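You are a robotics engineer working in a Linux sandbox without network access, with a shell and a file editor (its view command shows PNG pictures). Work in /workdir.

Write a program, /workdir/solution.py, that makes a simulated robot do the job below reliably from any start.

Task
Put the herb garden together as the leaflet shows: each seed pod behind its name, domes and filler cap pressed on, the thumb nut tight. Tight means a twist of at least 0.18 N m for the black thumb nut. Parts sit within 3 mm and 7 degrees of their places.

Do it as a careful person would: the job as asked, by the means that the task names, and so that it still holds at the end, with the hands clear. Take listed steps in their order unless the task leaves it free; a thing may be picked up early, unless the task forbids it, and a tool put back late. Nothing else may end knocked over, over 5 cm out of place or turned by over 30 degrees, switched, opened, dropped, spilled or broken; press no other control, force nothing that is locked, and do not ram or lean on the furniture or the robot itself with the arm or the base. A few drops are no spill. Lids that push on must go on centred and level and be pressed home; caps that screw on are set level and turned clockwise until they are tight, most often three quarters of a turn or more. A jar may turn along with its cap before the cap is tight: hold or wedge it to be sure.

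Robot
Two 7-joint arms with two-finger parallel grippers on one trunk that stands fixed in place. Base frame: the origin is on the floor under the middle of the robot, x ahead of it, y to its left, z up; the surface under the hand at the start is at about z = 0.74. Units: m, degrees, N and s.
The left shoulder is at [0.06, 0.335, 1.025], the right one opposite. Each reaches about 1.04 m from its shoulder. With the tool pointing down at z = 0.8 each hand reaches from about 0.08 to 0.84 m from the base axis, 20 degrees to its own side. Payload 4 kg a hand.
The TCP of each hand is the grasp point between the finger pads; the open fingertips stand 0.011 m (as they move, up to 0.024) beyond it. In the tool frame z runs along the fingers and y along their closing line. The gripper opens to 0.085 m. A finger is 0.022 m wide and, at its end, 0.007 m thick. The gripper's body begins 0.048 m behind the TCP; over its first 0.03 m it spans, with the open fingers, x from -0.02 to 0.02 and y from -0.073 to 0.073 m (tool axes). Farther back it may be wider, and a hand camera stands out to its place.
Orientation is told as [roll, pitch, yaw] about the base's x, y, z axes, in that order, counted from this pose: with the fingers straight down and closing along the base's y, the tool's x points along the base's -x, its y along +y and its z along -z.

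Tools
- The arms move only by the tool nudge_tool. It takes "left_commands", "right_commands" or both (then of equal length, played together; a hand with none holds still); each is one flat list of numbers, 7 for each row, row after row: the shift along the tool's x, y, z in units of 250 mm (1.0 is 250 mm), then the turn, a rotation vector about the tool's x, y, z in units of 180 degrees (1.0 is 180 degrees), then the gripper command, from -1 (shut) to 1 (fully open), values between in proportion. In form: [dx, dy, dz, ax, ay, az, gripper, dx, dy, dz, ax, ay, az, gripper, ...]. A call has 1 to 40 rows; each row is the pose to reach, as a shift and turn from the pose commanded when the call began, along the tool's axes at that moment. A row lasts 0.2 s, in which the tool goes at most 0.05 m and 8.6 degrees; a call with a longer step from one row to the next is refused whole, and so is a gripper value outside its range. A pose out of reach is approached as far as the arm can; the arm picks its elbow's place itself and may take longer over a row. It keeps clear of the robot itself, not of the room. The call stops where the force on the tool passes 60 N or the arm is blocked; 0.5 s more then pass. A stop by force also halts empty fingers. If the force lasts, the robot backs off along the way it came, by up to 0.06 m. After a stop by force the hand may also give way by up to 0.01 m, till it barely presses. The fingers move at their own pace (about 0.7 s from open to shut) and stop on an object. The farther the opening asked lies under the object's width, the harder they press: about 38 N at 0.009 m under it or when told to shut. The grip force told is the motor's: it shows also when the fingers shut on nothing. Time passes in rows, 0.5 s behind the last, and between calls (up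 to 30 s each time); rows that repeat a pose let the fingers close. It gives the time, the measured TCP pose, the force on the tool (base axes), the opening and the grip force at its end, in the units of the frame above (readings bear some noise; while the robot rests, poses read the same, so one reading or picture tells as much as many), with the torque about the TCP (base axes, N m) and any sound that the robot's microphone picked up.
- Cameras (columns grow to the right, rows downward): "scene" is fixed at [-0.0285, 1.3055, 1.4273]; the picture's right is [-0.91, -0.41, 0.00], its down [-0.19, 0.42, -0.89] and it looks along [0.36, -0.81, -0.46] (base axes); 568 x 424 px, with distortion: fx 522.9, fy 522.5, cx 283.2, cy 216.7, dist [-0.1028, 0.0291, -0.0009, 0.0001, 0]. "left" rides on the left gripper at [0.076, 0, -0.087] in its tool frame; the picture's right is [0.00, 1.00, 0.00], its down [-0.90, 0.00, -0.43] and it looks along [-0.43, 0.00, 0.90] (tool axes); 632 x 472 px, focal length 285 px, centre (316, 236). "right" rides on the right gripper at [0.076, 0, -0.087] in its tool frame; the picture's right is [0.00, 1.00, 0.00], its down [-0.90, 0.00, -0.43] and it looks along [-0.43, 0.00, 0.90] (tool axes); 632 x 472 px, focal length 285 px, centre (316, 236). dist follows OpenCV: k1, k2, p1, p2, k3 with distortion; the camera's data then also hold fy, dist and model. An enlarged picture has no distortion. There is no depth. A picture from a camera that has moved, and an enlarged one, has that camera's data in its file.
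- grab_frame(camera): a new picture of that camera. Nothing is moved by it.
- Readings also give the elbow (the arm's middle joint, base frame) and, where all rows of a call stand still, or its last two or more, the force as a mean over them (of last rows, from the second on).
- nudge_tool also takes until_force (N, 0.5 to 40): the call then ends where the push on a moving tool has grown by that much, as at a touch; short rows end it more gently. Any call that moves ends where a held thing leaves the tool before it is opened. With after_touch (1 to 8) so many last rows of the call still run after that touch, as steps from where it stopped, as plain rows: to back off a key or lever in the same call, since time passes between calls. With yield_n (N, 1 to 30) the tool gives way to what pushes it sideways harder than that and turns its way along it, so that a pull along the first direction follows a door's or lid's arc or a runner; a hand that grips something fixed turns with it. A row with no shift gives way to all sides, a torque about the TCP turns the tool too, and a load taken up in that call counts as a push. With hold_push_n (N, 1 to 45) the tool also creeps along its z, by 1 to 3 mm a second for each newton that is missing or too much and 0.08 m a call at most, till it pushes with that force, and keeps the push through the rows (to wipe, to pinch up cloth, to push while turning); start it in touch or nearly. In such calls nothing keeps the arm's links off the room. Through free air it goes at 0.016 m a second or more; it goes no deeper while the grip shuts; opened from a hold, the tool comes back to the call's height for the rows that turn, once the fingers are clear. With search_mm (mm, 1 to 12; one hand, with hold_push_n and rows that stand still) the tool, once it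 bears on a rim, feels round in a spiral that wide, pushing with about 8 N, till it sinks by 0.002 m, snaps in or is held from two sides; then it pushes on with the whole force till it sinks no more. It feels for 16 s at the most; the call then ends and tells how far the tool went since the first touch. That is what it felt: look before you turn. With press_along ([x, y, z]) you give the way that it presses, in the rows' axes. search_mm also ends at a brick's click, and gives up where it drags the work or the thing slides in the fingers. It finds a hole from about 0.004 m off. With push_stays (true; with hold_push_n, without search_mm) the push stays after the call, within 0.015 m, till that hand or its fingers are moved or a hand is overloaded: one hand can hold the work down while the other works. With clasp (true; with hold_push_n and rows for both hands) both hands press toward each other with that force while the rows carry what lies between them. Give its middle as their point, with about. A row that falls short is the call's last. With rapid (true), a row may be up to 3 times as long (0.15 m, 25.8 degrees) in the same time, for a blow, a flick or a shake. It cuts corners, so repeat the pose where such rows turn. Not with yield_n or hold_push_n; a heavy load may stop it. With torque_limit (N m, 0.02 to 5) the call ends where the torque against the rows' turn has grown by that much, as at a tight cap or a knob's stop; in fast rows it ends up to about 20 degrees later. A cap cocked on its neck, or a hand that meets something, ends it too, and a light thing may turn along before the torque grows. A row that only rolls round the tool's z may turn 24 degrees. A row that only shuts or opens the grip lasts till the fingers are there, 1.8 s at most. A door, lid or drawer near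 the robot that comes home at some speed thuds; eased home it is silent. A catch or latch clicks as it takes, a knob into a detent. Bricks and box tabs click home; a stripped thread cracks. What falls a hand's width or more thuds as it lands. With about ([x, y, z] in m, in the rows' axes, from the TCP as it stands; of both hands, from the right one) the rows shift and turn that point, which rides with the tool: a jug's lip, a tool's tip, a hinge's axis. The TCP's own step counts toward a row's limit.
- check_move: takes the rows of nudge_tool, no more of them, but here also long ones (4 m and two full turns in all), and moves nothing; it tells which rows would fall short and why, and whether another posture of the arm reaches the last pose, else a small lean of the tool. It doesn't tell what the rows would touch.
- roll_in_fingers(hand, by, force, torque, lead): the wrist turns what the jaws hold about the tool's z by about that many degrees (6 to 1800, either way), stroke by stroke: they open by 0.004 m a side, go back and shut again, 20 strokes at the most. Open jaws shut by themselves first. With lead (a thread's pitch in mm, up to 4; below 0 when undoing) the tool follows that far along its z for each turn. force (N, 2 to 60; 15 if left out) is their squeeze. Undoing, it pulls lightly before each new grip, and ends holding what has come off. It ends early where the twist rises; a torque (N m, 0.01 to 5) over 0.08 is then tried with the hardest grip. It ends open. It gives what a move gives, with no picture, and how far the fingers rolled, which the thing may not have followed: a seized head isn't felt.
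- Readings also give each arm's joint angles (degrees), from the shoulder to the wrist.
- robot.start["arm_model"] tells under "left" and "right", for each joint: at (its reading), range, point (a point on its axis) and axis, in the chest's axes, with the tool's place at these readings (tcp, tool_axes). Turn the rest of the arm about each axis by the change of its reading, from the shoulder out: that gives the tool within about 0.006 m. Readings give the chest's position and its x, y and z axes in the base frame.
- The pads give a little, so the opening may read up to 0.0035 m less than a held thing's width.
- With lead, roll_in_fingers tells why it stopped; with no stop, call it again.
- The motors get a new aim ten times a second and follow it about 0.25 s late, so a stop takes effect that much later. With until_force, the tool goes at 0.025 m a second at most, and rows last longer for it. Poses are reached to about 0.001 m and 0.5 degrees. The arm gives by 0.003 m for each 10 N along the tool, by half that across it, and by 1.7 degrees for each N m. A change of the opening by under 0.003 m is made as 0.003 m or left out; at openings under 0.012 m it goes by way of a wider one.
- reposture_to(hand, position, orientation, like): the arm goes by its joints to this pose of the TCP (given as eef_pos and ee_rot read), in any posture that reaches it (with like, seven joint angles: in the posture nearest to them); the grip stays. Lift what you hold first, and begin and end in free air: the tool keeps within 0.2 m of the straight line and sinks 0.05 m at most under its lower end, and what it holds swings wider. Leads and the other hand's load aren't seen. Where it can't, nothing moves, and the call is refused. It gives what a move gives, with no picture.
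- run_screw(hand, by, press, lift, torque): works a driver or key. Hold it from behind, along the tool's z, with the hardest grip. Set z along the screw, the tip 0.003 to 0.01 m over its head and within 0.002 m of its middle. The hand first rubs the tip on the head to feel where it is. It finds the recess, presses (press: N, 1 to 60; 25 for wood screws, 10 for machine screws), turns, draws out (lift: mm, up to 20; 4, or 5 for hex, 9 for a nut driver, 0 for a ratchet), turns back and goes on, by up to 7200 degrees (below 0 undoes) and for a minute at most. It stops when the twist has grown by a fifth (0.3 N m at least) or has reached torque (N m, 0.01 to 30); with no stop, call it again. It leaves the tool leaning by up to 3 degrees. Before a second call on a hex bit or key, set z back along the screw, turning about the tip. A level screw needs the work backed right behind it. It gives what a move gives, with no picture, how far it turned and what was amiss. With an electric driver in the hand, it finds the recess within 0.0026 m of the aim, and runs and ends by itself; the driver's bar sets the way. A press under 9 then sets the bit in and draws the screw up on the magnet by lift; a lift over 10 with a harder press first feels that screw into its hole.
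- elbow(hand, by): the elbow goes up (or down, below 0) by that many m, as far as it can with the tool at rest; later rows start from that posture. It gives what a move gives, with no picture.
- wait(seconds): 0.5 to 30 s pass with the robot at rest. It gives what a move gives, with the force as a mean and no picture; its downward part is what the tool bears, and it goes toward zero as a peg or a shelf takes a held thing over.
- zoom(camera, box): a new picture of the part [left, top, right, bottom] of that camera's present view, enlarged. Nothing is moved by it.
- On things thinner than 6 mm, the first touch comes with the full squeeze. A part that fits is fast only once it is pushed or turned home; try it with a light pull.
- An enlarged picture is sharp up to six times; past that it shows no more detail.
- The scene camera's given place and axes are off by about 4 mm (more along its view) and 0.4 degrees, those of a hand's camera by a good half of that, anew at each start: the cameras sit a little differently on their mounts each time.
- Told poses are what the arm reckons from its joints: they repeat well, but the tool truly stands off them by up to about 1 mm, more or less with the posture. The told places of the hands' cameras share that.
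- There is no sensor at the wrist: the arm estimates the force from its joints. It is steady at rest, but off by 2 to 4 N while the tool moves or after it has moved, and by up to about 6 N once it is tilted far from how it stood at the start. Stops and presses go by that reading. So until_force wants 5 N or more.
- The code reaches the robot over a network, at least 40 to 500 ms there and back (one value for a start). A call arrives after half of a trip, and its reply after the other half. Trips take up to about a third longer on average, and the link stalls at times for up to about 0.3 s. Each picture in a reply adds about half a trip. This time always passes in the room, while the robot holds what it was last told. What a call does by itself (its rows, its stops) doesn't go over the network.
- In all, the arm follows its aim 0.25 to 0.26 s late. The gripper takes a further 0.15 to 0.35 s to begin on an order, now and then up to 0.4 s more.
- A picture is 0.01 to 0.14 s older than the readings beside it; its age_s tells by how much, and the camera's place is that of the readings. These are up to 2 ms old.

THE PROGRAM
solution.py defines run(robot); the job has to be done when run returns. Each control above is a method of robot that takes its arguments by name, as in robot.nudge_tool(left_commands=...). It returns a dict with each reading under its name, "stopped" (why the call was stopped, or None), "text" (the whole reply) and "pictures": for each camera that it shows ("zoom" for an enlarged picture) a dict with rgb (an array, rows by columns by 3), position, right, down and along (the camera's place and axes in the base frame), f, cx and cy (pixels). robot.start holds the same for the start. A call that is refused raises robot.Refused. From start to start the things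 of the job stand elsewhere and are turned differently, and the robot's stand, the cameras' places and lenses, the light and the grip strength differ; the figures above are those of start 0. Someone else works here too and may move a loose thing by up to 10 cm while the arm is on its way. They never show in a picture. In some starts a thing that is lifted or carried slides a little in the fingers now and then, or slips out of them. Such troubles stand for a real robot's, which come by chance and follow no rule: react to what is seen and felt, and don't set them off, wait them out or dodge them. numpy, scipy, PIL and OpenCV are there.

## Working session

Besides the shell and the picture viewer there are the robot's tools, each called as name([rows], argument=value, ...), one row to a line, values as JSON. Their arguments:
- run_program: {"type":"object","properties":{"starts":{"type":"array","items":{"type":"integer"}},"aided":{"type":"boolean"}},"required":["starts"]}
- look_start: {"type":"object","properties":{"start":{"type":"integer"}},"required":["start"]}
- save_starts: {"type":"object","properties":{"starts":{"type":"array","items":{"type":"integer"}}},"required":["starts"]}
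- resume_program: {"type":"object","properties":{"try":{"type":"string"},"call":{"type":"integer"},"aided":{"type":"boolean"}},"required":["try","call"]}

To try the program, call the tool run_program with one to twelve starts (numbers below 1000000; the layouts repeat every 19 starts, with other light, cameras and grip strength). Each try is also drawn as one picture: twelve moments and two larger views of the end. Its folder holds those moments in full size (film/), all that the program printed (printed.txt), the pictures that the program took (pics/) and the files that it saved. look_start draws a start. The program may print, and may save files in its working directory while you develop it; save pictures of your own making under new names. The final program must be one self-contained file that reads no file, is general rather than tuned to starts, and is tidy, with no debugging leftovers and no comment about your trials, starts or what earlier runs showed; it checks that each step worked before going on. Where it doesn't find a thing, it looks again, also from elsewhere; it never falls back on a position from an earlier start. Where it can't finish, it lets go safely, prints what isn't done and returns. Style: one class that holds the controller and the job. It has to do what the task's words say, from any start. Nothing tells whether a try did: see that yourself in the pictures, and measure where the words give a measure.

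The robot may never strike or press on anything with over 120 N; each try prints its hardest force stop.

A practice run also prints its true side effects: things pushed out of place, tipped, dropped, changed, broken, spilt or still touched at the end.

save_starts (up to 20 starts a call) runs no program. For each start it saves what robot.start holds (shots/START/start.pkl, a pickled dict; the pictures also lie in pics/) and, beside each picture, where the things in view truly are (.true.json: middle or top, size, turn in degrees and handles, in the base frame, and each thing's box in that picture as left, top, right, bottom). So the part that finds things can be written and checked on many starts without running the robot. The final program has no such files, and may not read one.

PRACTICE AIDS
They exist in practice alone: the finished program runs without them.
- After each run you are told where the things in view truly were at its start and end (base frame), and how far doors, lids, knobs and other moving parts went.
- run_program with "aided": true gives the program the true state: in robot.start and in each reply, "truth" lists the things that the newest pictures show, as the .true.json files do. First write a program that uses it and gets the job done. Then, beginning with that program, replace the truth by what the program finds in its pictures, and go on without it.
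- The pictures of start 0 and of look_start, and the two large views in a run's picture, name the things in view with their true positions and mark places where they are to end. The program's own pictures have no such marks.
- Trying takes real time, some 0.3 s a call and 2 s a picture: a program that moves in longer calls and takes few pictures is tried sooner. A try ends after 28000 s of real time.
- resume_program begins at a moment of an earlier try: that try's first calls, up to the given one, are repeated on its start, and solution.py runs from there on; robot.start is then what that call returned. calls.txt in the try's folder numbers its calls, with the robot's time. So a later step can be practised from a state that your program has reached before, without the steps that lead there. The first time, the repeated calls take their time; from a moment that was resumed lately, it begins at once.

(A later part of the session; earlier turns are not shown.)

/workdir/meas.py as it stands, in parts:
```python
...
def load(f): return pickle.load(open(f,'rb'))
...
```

View /workdir/v/a.png

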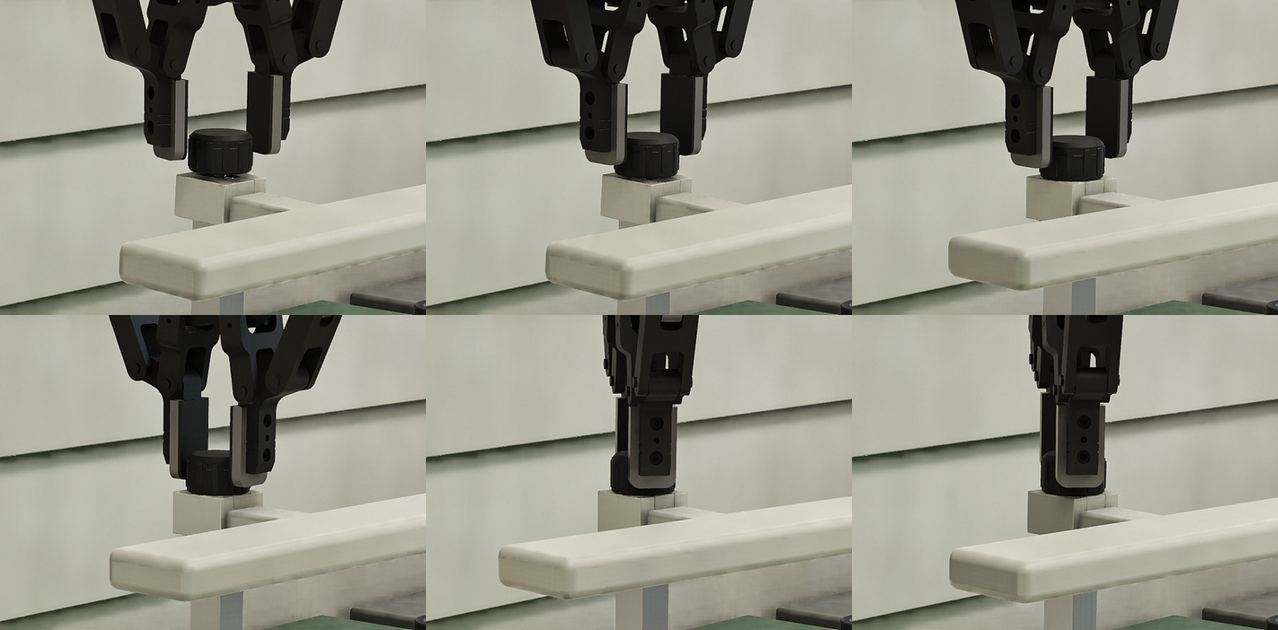

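```bash
cd /workdir; ls; cat head.py; cat meas.py; cat mont.py; ls runs shots/0 shots/0/pics
```

```text
e1.py
e2.py
e3.py
e4.py
e5.py
e6.py
e7.py
e8.py
head.py
meas.py
mont.py
pics
runs
shots
solution.py
start0
v
import time; T0=time.time()
import numpy as np, pickle, cv2
from scipy.spatial.transform import Rotation as Rot
R0=np.diag([-1.,1.,-1.])
def Rz(d): return Rot.from_euler('z',d,degrees=True).as_matrix()
def Ry(d): return Rot.from_euler('y',d,degrees=True).as_matrix()
def Rx(d): return Rot.from_euler('x',d,degrees=True).as_matrix()
class X:
    def __init__(s,robot):
        s.robot=robot; s.r=robot.start; s.cmd={h:s.pose(h) for h in('left','right')}; s.g={'left':1.,'right':1.}; s.n=0
    def pose(s,h):
        return np.array(s.r[h+'_eef_pos']),Rot.from_euler('xyz',s.r[h+'_ee_rot'],degrees=True).as_matrix()@R0
    def go(s,h,p,R=None,g=None,step=.04,hold=0,**kw):
        p0,Ra=s.cmd[h]; p=np.array(p,float); R=Ra if R is None else R
        if g is not None: s.g[h]=g
        d=Ra.T@(p-p0); w=Rot.from_matrix(Ra.T@R).as_rotvec(degrees=True)
        n=int(max(1,np.ceil(np.linalg.norm(d)/step),np.ceil(np.linalg.norm(w)/8)))
        rows=[]
        for k in list(range(1,n+1))+[n]*hold: rows+=[*(d*k/n/.25),*(w*k/n/180),s.g[h]]
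        s.r=s.robot.nudge_tool(**{h+'_commands':[float(x) for x in rows]},**kw)
        pm,Rm=s.pose(h)
        if s.r['stopped'] or kw or hold or g is not None: print(h[0],pm,'F',s.r[h+'_ft_force'],'gap',s.r[h+'_finger_gap'],s.r[h+'_grip_force'],(s.r['stopped'] or '')[27:90],'t',s.r['t'],'rt',round(time.time()-T0),[l for l in s.r['text'].split('\n') if l.startswith(('heard','the '))])
        s.cmd[h]=(p,R) if not s.r['stopped'] else (pm,Rm)
        return s.r
    def shot(s,h,name,at=None,z=1):
        if z==1: p=s.robot.grab_frame(camera=h)['pictures'][h]
        else:
            c=s.cam(h); v=np.array(at)-c[0]
            u=316+284.8*(v@c[1])/(v@c[3]); w=236+284.8*(v@c[2])/(v@c[3])
            u=np.clip(u,316/z,632-316/z); w=np.clip(w,236/z,472-236/z)
            p=s.robot.zoom(camera=h,box=[int(u-316/z),int(w-236/z),int(u+316/z),int(w+236/z)])['pictures']['zoom']
        p['tool']=s.pose(h)
        pickle.dump(p,open(name+'.pkl','wb')); cv2.imwrite(name+'.png',p['rgb'][:,:,::-1])
        return p
    def cam(s,h):
        p,R=s.pose(h)
        return p+R@[.076,0,-.087],R@[0,1,0],R@[-.9025,0,-.4307],R@[-.4307,0,.9025]
    def view(s,h,at,dist,yaw=0,tilt=0,up=0):
        R=Rz(yaw)@Ry(-tilt)@R0
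        a=np.radians(25.5-up)
        c=np.array(at)-dist*(R@[-np.sin(a),0,np.cos(a)])
        return s.go(h,c-R@[.076,0,-.087],R)
    def fine(s,h,p,R,n=2,**kw):
        s.go(h,p,R,**kw)
        for i in range(n):
            pm,Rm=s.pose(h); pc,Rc=s.cmd[h]
            s.go(h,pc+(np.array(p)-pm),R@Rm.T@Rc)
            if i==n-1: print('   res',((s.pose(h)[0]-p)*1000).round(1),Rot.from_matrix(s.pose(h)[1]@R.T).as_rotvec(degrees=True).round(2))
    def rel(s,h,d,**kw): return s.go(h,s.cmd[h][0]+d,**kw)
    def grip(s,h,w): return s.rel(h,[0,0,0],g=max(-1,min(1,w/.085*2-1)))
    def say(s): print('  >>',[l for l in s.r['text'].split('\n') if not l.startswith(('left_','right_','chest','t:'))], s.r['left_eef_pos'],s.r['left_wrist_torque'],s.r['right_eef_pos'],s.r['right_wrist_torque'])
    def truth(s,k):
        for t in s.r.get('truth',[]):
            if any(q in t['name'] for q in k.split()): print('  T',t['name'],t['centre'],t['yaw'],t['tilt'],t['foot_top_z'])
    def scene(s,n,at,z=6):
        c=s.sc=getattr(s,'sc',None) or s.robot.grab_frame(camera='scene')['pictures']['scene']; v=np.array(at)-c['position']
        u=c['cx']+c['f']*(v@c['right'])/(v@c['along']); w=c['cy']+c['f']*(v@c['down'])/(v@c['along'])
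        u=np.clip(u,284/z+1,567-284/z); w=np.clip(w,212/z+1,423-212/z)
        r=s.robot.zoom(camera='scene',box=[int(u-284/z),int(w-212/z),int(u+284/z),int(w+212/z)]);p=r['pictures']['zoom']
        s.r['truth']=r.get('truth',[])
        p['tools']={h:s.pose(h) for h in('left','right')}; pickle.dump(p,open(n+'.pkl','wb')); cv2.imwrite(n+'.png',p['rgb'][:,:,::-1])
import numpy as np,pickle,cv2
def load(f): return pickle.load(open(f,'rb'))
def proj(p,P):
    v=np.asarray(P)-p['position']; z=v@p['along']
    return np.stack([p['cx']+p['f']*(v@p['right'])/z,p['cy']+p['f']*(v@p['down'])/z],-1)
def ray(p,u,v): return p['along']+p['right']*(u-p['cx'])/p['f']+p['down']*(v-p['cy'])/p['f']
def hit(p,u,v,z):
    d=ray(p,u,v); return p['position']+d*(z-p['position'][2])/d[2]
def rect(p,o,ex,ey,xr,yr,res,grid=10,gam=1):
    xs=np.arange(xr[0],xr[1],res);ys=np.arange(yr[1],yr[0],-res)
    X,Y=np.meshgrid(xs,ys)
    P=np.array(o)+X[...,None]*np.array(ex)/1000+Y[...,None]*np.array(ey)/1000
    uv=proj(p,P).astype(np.float32)-.5
    im=cv2.remap(p['rgb'],uv[...,0],uv[...,1],cv2.INTER_CUBIC)[:,:,::-1].copy()
    im=(255*(im/255.)**gam).astype(np.uint8)
    ov=im.copy()
    for g in range(-400,400,grid):
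        if xr[0]<g<xr[1]:
            i=int(round((g-xr[0])/res)); cv2.line(ov,(i,0),(i,len(ys)),(255,255,0),1); cv2.putText(im,str(g),(i+1,10),0,.35,(0,0,255));cv2.putText(ov,str(g),(i+1,10),0,.35,(0,0,255))
        if yr[0]<g<yr[1]:
            i=int(round((yr[1]-g)/res)); cv2.line(ov,(0,i),(len(xs),i),(255,255,0),1); cv2.putText(im,str(g),(0,i-1),0,.35,(0,0,255));cv2.putText(ov,str(g),(0,i-1),0,.35,(0,0,255))
    return cv2.addWeighted(im,.7,ov,.3,0)
def ax(yaw):
    a=np.radians(yaw); return np.array([np.cos(a),np.sin(a),0]),np.array([-np.sin(a),np.cos(a),0])
def stack(rows):
    def pad(i,h,w): return cv2.copyMakeBorder(i,0,h-i.shape[0],0,w-i.shape[1],0)
    rs=[np.hstack([pad(i,max(j.shape[0] for j in r),i.shape[1]) for i in r]) for r in rows]
    return np.vstack([pad(r,r.shape[0],max(q.shape[1] for q in rs)) for r in rs])
def side(p,c,xr,zr,res,grid=5,gam=1):
    v=np.array(c)-p['position']; v[2]=0; v/=np.linalg.norm(v)
    return rect(p,c,[v[1],-v[0],0],[0,0,1],xr,zr,res,grid,gam)
import sys
from PIL import Image
def mont(files,out,n=3,rot=0,sc=1):
    ims=[Image.open(f).convert('RGB').rotate(rot,expand=True) for f in files]
    if sc!=1: ims=[i.resize((int(i.width*sc),int(i.height*sc)),Image.LANCZOS) for i in ims]
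    w=max(i.width for i in ims);h=max(i.height for i in ims)
    W=Image.new('RGB',(w*min(n,len(ims)),h*((len(ims)+n-1)//n)))
    for i,im in enumerate(ims): W.paste(im,((i%n)*w,(i//n)*h))
    W.save(out)
if __name__=='__main__':
    mont(sys.argv[5:],sys.argv[1],int(sys.argv[2]),int(sys.argv[3]),float(sys.argv[4]))
runs:
002_start3
003_start3
004_start3
005_start3
006_start22
006_start24
006_start3
006_start5
007_start3
008_start3
009_start3
010_start12
010_start3
011_start3

shots/0:
pics
start.pkl

shots/0/pics:
000_left.json
000_left.png
000_left.true.json
000_right.json
000_right.png
000_right.true.json
000_scene.json
000_scene.png
000_scene.true.json
```

```bash
cd /workdir; python3 -c "
import pickle,json,numpy as np
s=pickle.load(open('shots/0/start.pkl','rb'))
print(s.keys())
print(json.dumps(s['arm_model'],default=lambda o:o.tolist())[:3000])
print({k:(v if k!='rgb' else v.shape) for k,v in s['pictures']['scene'].items()})
print({k:(v if k!='rgb' else v.shape) for k,v in s['pictures']['left'].items()})
print(s['text'])
"; cat shots/0/pics/000_scene.true.json | head -c 2500; cat e8.py; cat e7.py
```

```text
dict_keys(['stopped', 'text', 't', 'left_eef_pos', 'left_ee_rot', 'left_ft_force', 'left_wrist_torque', 'left_finger_gap', 'left_grip_force', 'left_joint angles', 'left_elbow', 'right_eef_pos', 'right_ee_rot', 'right_ft_force', 'right_wrist_torque', 'right_finger_gap', 'right_grip_force', 'right_joint angles', 'right_elbow', 'chest position', 'chest axes', 'pictures', 'arm_model'])
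{"left": {"at": [1.44, 14.75, -28.18, 89.02, 7.03, 78.0, 149.6], "range": [[-175.0, 175.0], [-126.0, 126.0], [-175.0, 175.0], [2.0, 145.0], [-175.0, 175.0], [-117.0, 117.0], [-175.0, 175.0]], "point": [[0.06, 0.33, -0.1284], [0.0601, 0.3354, 0.0], [0.1138, 0.3404, 0.2034], [0.1643, 0.3335, 0.4077], [0.3373, 0.2251, 0.3651], [0.4267, 0.1727, 0.3431], [0.4266, 0.1725, 0.1756]], "axis": [[0.0, 0.0, -1.0], [0.025, 0.9997, 0.0], [0.2545, -0.0064, 0.9671], [0.4786, 0.8698, -0.1202], [0.8446, -0.4934, -0.2078], [0.5044, 0.8635, -0.0005], [-0.0001, -0.0005, -1.0]], "slides": [false, false, false, false, false, false, false], "tcp": [0.4266, 0.1724, 0.0336], "tool_axes": [[-1.0, -0.002, 0.0001], [-0.002, 1.0, -0.0005], [-0.0001, -0.0005, -1.0]]}, "right": {"at": [-9.66, 30.27, -45.7, 79.06, 21.52, 79.51, 144.02], "range": [[-175.0, 175.0], [-126.0, 126.0], [-175.0, 175.0], [2.0, 145.0], [-175.0, 175.0], [-117.0, 117.0], [-175.0, 175.0]], "point": [[0.06, -0.33, -0.1284], [0.0591, -0.3353, 0.0], [0.1626, -0.3594, 0.1817], [0.264, -0.3721, 0.3657], [0.4267, -0.2467, 0.3301], [0.511, -0.1854, 0.3108], [0.5109, -0.1853, 0.1434]], "axis": [[0.0, 0.0, 1.0], [0.1678, 0.9858, 0.0], [-0.4969, 0.0846, -0.8637], [-0.4922, 0.7922, 0.3607], [-0.796, -0.5773, 0.1818], [-0.5871, 0.8095, -0.0001], [-0.0002, -0.0001, 1.0]], "slides": [false, false, false, false, false, false, false], "tcp": [0.5109, -0.1853, 0.0013], "tool_axes": [[-1.0, 0.0005, -0.0002], [0.0005, 1.0, 0.0001], [0.0002, 0.0001, -1.0]]}}
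{'position': array([-0.0285,  1.3055,  1.4273]), 'right': array([-0.9136, -0.4067,  0.    ]), 'down': array([-0.1872,  0.4205, -0.8878]), 'along': array([ 0.3611, -0.811 , -0.4603]), 'f': 522.9, 'cx': 283.2, 'cy': 216.7, 'fy': 522.5, 'dist': array([-1.028e-01,  2.910e-02, -9.000e-04,  1.000e-04,  0.000e+00]), 'model': 'radial', 'age_s': 0.055, 'rgb': (424, 568, 3)}
{'position': array([0.3514, 0.172 , 1.1446]), 'right': array([-0.0027,  1.    ,  0.001 ]), 'down': array([0.9025, 0.0019, 0.4306]), 'along': array([ 0.4306,  0.002 , -0.9025]), 'f': 284.8, 'cx': 316.0, 'cy': 236.0, 'age_s': 0.044, 'rgb': (472, 632, 3)}
t: 0.0
left_eef_pos: [0.4267, 0.1724, 1.0584]
left_ee_rot: [0.0, 0.0, 0.1]
left_ft_force: [0.0, 0.0, 0.0]
left_wrist_torque: [0.0, 0.0, 0.0]
left_finger_gap: 0.0852
left_grip_force: 0.0
left_joint angles: [1.4, 14.7, -28.2, 89.0, 7.0, 78.0, 149.6]
left_elbow: [0.1639, 0.3331, 1.432]
right_eef_pos: [0.5109, -0.1854, 1.0263]
right_ee_rot: [0.0, 0.0, 0.0]
right_ft_force: [0.0, 0.0, 0.0]
right_wrist_torque: [0.0, 0.0, 0.0]
right_finger_gap: 0.0852
right_grip_force: 0.0
right_joint angles: [-9.7, 30.3, -45.7, 79.1, 21.5, 79.5, 144.0]
right_elbow: [0.2639, -0.3722, 1.391]
chest position: [-0.0, -0.0001, 1.0249]
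chest axes: [[1.0, -0.0002, 0.0], [0.0002, 1.0, 0.0], [0.0, 0.0, 1.0]]
{"time_s": 0.0, "things": [{"name": "herb trough", "centre": [0.508, 0.116, 0.776], "size": [0.33, 0.157, 0.072], "yaw": -90.0, "tilt": 0, "foot_top_z": [0.74, 0.812], "box": [242, 173, 328, 251]}, {"name": "grey planter deck", "centre": [0.336, 0.11, 0.755], "size": [0.316, 0.106, 0.03], "yaw": -93.0, "tilt": 0, "foot_top_z": [0.74, 0.77], "box": [298, 201, 377, 262]}, {"name": "net basket", "centre": [0.421, -0.404, 0.768], "size": [0.047, 0.047, 0.056], "yaw": 58.0, "tilt": 0, "foot_top_z": [0.74, 0.796], "box": [358, 143, 372, 162]}, {"name": "green basil pod", "centre": [0.598, -0.109, 0.767], "size": [0.03, 0.03, 0.054], "yaw": -70.0, "tilt": 0, "foot_top_z": [0.74, 0.794], "box": [281, 166, 289, 181]}, {"name": "net basket", "centre": [0.51, -0.161, 0.768], "size": [0.047, 0.047, 0.056], "yaw": 64.0, "tilt": 0, "foot_top_z": [0.74, 0.796], "box": [309, 163, 324, 177]}, {"name": "purple chive pod", "centre": [0.283, -0.244, 0.767], "size": [0.03, 0.03, 0.054], "yaw": -117.0, "tilt": 0, "foot_top_z": [0.74, 0.794], "box": [387, 167, 397, 185]}, {"name": "net basket", "centre": [0.679, -0.051, 0.768], "size": [0.047, 0.047, 0.056], "yaw": -68.0, "tilt": 0, "foot_top_z": [0.74, 0.796], "box": [247, 167, 262, 188]}, {"name": "yellow dill pod", "centre": [0.672, -0.137, 0.767], "size": [0.03, 0.03, 0.054], "yaw": -124.0, "tilt": 0, "foot_top_z": [0.74, 0.794], "box": [263, 160, 273, 178]}, {"name": "net basket", "centre": [0.335, -0.111, 0.768], "size": [0.047, 0.047, 0.056], "yaw": -69.0, "tilt": 0, "foot_top_z": [0.74, 0.796], "box": [357, 177, 373, 199]}, {"name": "red thyme pod", "centre": [0.324, -0.18, 0.767], "size": [0.03, 0.03, 0.054], "yaw": -107.0, "tilt": 0, "foot_top_z": [0.74, 0.794], "box":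 [369, 172, 380, 191]}, {"name": "orange dipstick", "centre": [0.628, 0.187, 0.775], "size": [0.022, 0.022, 0.071], "yaw": -150.0, "tilt": 0, "foot_top_z": [0.74, 0.811], "box": [227, 197, 236, 222]}, {"name": "lamp post", "centre": [0.57, 0.345, 0.836], "size": [0.018, 0.018, 0.181], "yaw": -90.0, "tilt": 0, "foot_top_z": [0.746, 0.927], "box": [213, 184, 226, 243]}, {"name": "white lamp hood", "centre": [0.517, 0.524, 0.75], "size": [0.28, 0.123, 0.02], "yaw": -32.0, "tilt": 0, "foot_top_z": [0.74, 0.76], "box": [173, 255, 259, 327]}, {"name": "clear dome", "centre": [0.403, -0.23, 0.758], "size": [0.055, 0.055, 0.036], "yaw": -85.0, "tilt": 0, "foot_top_z": [0.74, 0.776], "box": [346, 168, 363, 183]}, {"name": "clear dome", "centre": [0.396, -0.306, 0.def run(robot):
    x=X(robot); L='left'
    G=lambda w:w/.085*2-1
    def turn(deg,g,dz=0,step=24,**kw):
        n=int(np.ceil(abs(deg)/step)); rows=[]
        for k in range(1,n+1): rows+=[0,0,dz*k/n/.25,0,0,deg*k/n/180,g]
        x.r=robot.nudge_tool(left_commands=rows,**kw); r=x.r
        print(deg,r['t'],r['left_eef_pos'],r['left_ee_rot'],r['left_ft_force'],r['left_wrist_torque'],r['left_joint angles'][6],r['left_finger_gap'],r['left_grip_force'],(r['stopped'] or '')[:90],[l for l in r['text'].split('\n') if l.startswith('heard')]); x.cmd[L]=x.pose(L)
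    x.scene('a0',[.624,.045,.95],6)
    for k in range(7):
        q=x.r['left_joint angles'][6]
        turn(-150-q,G(.042))
        x.r=robot.nudge_tool(left_commands=[0,0,0,0,0,0,G(.024)])
        turn(290,G(.024),.0007,torque_limit=.2)
        if x.r['stopped']: break
        x.r=robot.nudge_tool(left_commands=[0,0,0,0,0,0,G(.042)])
        if k in(1,3): x.scene('a%d'%k,[.624,.045,.95],6)
    x.scene('a5',[.624,.045,.95],6); x.truth('hood post nut trough')
    for k in range(9):
        turn(5,G(.018),0,step=2.5)
    x.scene('a6',[.624,.045,.95],6); x.truth('hood post nut trough')
    x.r=robot.nudge_tool(left_commands=[0,0,0,0,0,0,G(.042)])
    x.scene('a7',[.624,.045,.95],6); x.truth('hood post nut trough')
def run(robot):
    x=X(robot); L='left'; Q='right'
    if abs(robot.start['left_eef_pos'][0]-.4319)<.001:
        x.go(Q,[.45,-.35,1.05]); R=Rz(85)@R0
        x.go(L,[.612,.119,.95],R,g=.5); x.go(L,[.612,.119,.81]); x.grip(L,.028)
        x.rel(L,[0,.035,0],step=.01,hold=1); x.rel(L,[0,.035,0],step=.01,hold=1); x.rel(L,[-.02,0,0],step=.01,hold=1)
        x.go(L,x.cmd[L][0],Rz(100)@R0,hold=1)
        x.grip(L,.06); x.rel(L,[0,0,.15]); x.shot(L,'a1'); x.truth('trough')
        return
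    x.go(Q,[.45,-.35,1.05]); R=Rz(180)@R0
    x.go(L,[.55,.25,1.0],Rz(90)@R0,g=0)
    x.go(L,[.62,.295,.98],R,g=0)
    x.fine(L,[.62,.295,.895],R,1)
    x.grip(L,.005); x.rel(L,[0,0,.085])
    x.go(L,[.623,.045,.98],R)
    x.fine(L,[.623,.045,.968],R,1)
    x.rel(L,[0,0,-.08],step=.004,until_force=8)
    x.grip(L,.04); x.rel(L,[0,0,.08])
    x.go(L,[.5,.3,1.0],Rz(110)@R0); Rh=Rz(53.4)@R0
    x.go(L,[.502,.483,.9],Rh,g=0)
    x.fine(L,[.502,.483,.7665],Rh,1)
    x.grip(L,.012); x.rel(L,[0,0,.23])
    x.go(L,[.577,.045,.9965],R)
    x.fine(L,[.577,.045,.984],R,1)
    x.rel(L,[0,0,-.045],step=.003,until_force=6)
    x.grip(L,.04); x.rel(L,[0,0,.05]); x.shot(L,'a1',[.622,.045,.95],3); x.truth('hood post')
    x.go(L,[.4206,.2709,.99],Rz(120)@R0,g=.2)
    x.fine(L,[.4206,.2709,.768],Rz(120)@R0,1)
    x.grip(L,.026); x.rel(L,[0,0,.225]); x.go(L,[.55,.1,.993],R); R=Rz(270)@R0
    x.go(L,[.621,.045,.993],R)
    x.fine(L,[.621,.045,.986],R,1)
    x.rel(L,[0,0,-.02],step=.002,until_force=5)
    x.scene('a2',[.624,.045,.95],6); x.truth('hood post nut')
    def turn(deg,**kw):
        n=int(abs(deg)/20); rows=[]
        for k in range(1,n+1): rows+=[0,0,0,0,0,deg*k/n/180,x.g[L]]
        x.r=robot.nudge_tool(left_commands=rows,**kw); x.say(); print(x.r['t'],x.r['left_ee_rot'],x.r['left_ft_force'],x.r['left_joint angles'][6]); x.cmd[L]=x.pose(L)
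    turn(100,hold_push_n=5,torque_limit=.3)
    turn(160,hold_push_n=5,torque_limit=.3)
    x.scene('a3',[.624,.045,.95],6); x.truth('hood post nut')
    x.r=robot.roll_in_fingers(hand=L,by=1080,lead=2.0,torque=.3,force=20); x.say(); print(x.r['t'],x.r['left_finger_gap'],time.time()-T0)
    x.scene('a4',[.624,.045,.95],6); x.truth('hood post nut')
```

View /workdir/start0/pics/000_scene.png

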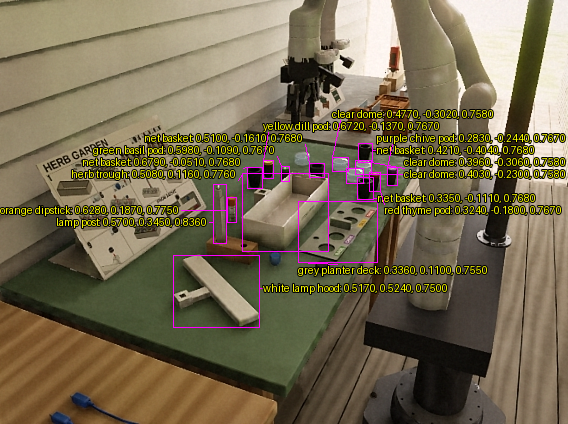

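```bash
cd /workdir; python3 mont.py v/m1.png 3 0 1 shots/{0,1,2}/pics/000_left.png shots/{0,1,2}/pics/000_right.png; ls runs/003_start3/ runs/006_start22 runs/006_start24 runs/006_start5 runs/004_start3 runs/002_start3
```

```text
runs/002_start3:
calls.txt
film
film.png
pics
printed.txt
solution.py
z0.png
z1.png
z2.png
z3.png
z4.png
z5.png
z6.png

runs/003_start3/:
all_b.pkl
all_b.png
bas_a.pkl
bas_a.png
bas_b.pkl
bas_b.png
calls.txt
cap_a.pkl
cap_a.png
cap_b.pkl
cap_b.png
deck_a.pkl
deck_a.png
deck_b.pkl
deck_b.png
deck_c.pkl
deck_c.png
dip_b.pkl
dip_b.png
dome_a.pkl
dome_a.png
dome_b.pkl
dome_b.png
film
film.png
hood_a.pkl
hood_a.png
hood_b.pkl
hood_b.png
pics
pod_a.pkl
pod_a.png
pod_b.pkl
pod_b.png
post_a.pkl
post_a.png
printed.txt
s1.pkl
s1.png
s2.pkl
s2.png
s3.pkl
s3.png
solution.py
tr_a.pkl
tr_a.png
tr_b.pkl
tr_b.png
tr_c.pkl
tr_c.png
tr_d.pkl
tr_d.png

runs/004_start3:
a1.pkl
a1.png
a2.pkl
a2.png
a3.pkl
a3.png
a4.pkl
a4.png
a5.pkl
a5.png
a6.pkl
a6.png
a7.pkl
a7.png
a8.pkl
a8.png
a9.pkl
a9.png
b1.pkl
b1.png
b2.pkl
b2.png
b3.pkl
b3.png
b4.pkl
b4.png
b5.pkl
b5.png
calls.txt
film
film.png
pics
printed.txt
solution.py

runs/006_start22:
a1.pkl
a1.png
a2.pkl
a2.png
a3.pkl
a3.png
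a4.pkl
a4.png
calls.txt
film
film.png
pics
printed.txt
solution.py

runs/006_start24:
a1.pkl
a1.png
a2.pkl
a2.png
a3.pkl
a3.png
a4.pkl
a4.png
calls.txt
film
film.png
pics
printed.txt
solution.py

runs/006_start5:
a1.pkl
a1.png
a2.pkl
a2.png
a3.pkl
a3.png
a4.pkl
a4.png
calls.txt
film
film.png
pics
printed.txt
solution.py
```

View /workdir/v/m1.png

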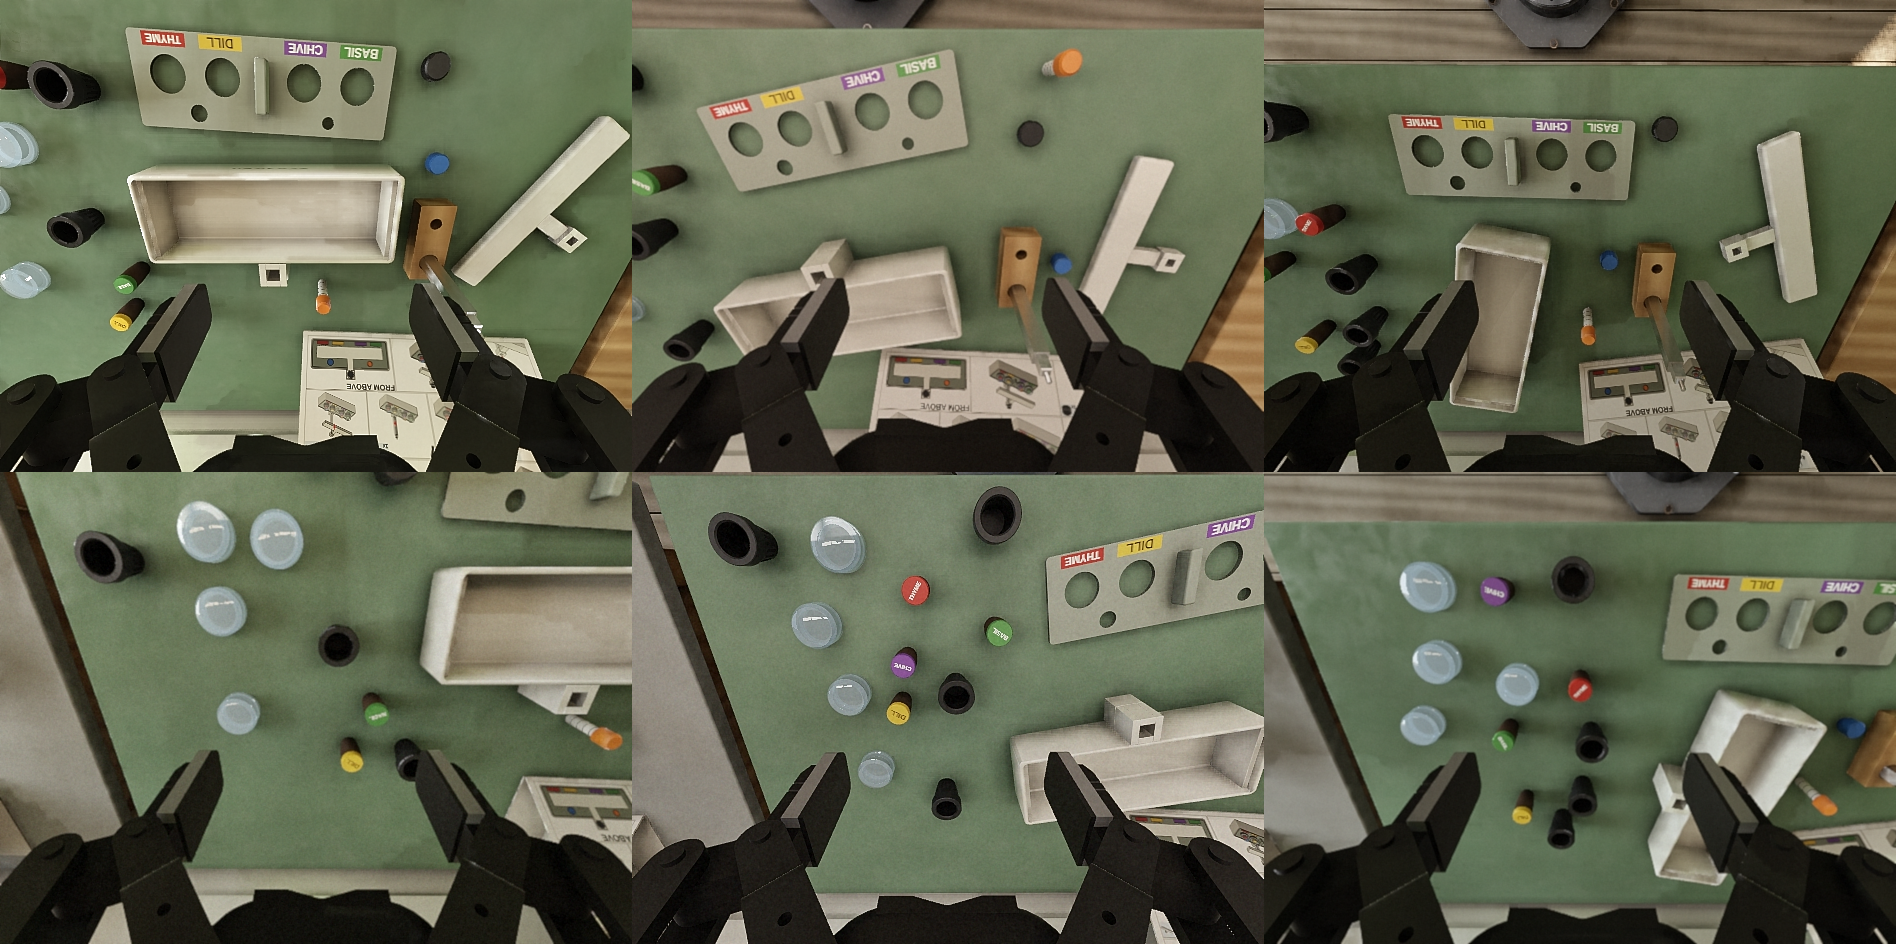

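```bash
cd /workdir/runs/003_start3; python3 ../../mont.py ../../v/m1.png 4 0 0.75 deck_a.png deck_b.png tr_a.png tr_c.png hood_a.png hood_b.png post_a.png cap_a.png cap_b.png dip_b.png bas_a.png bas_b.png pod_a.png pod_b.png dome_a.png dome_b.png; cd ../004_start3;  python3 ../../mont.py ../../v/m2.png 4 0 0.75 a?.png b?.png
```

```text
(no output)
```

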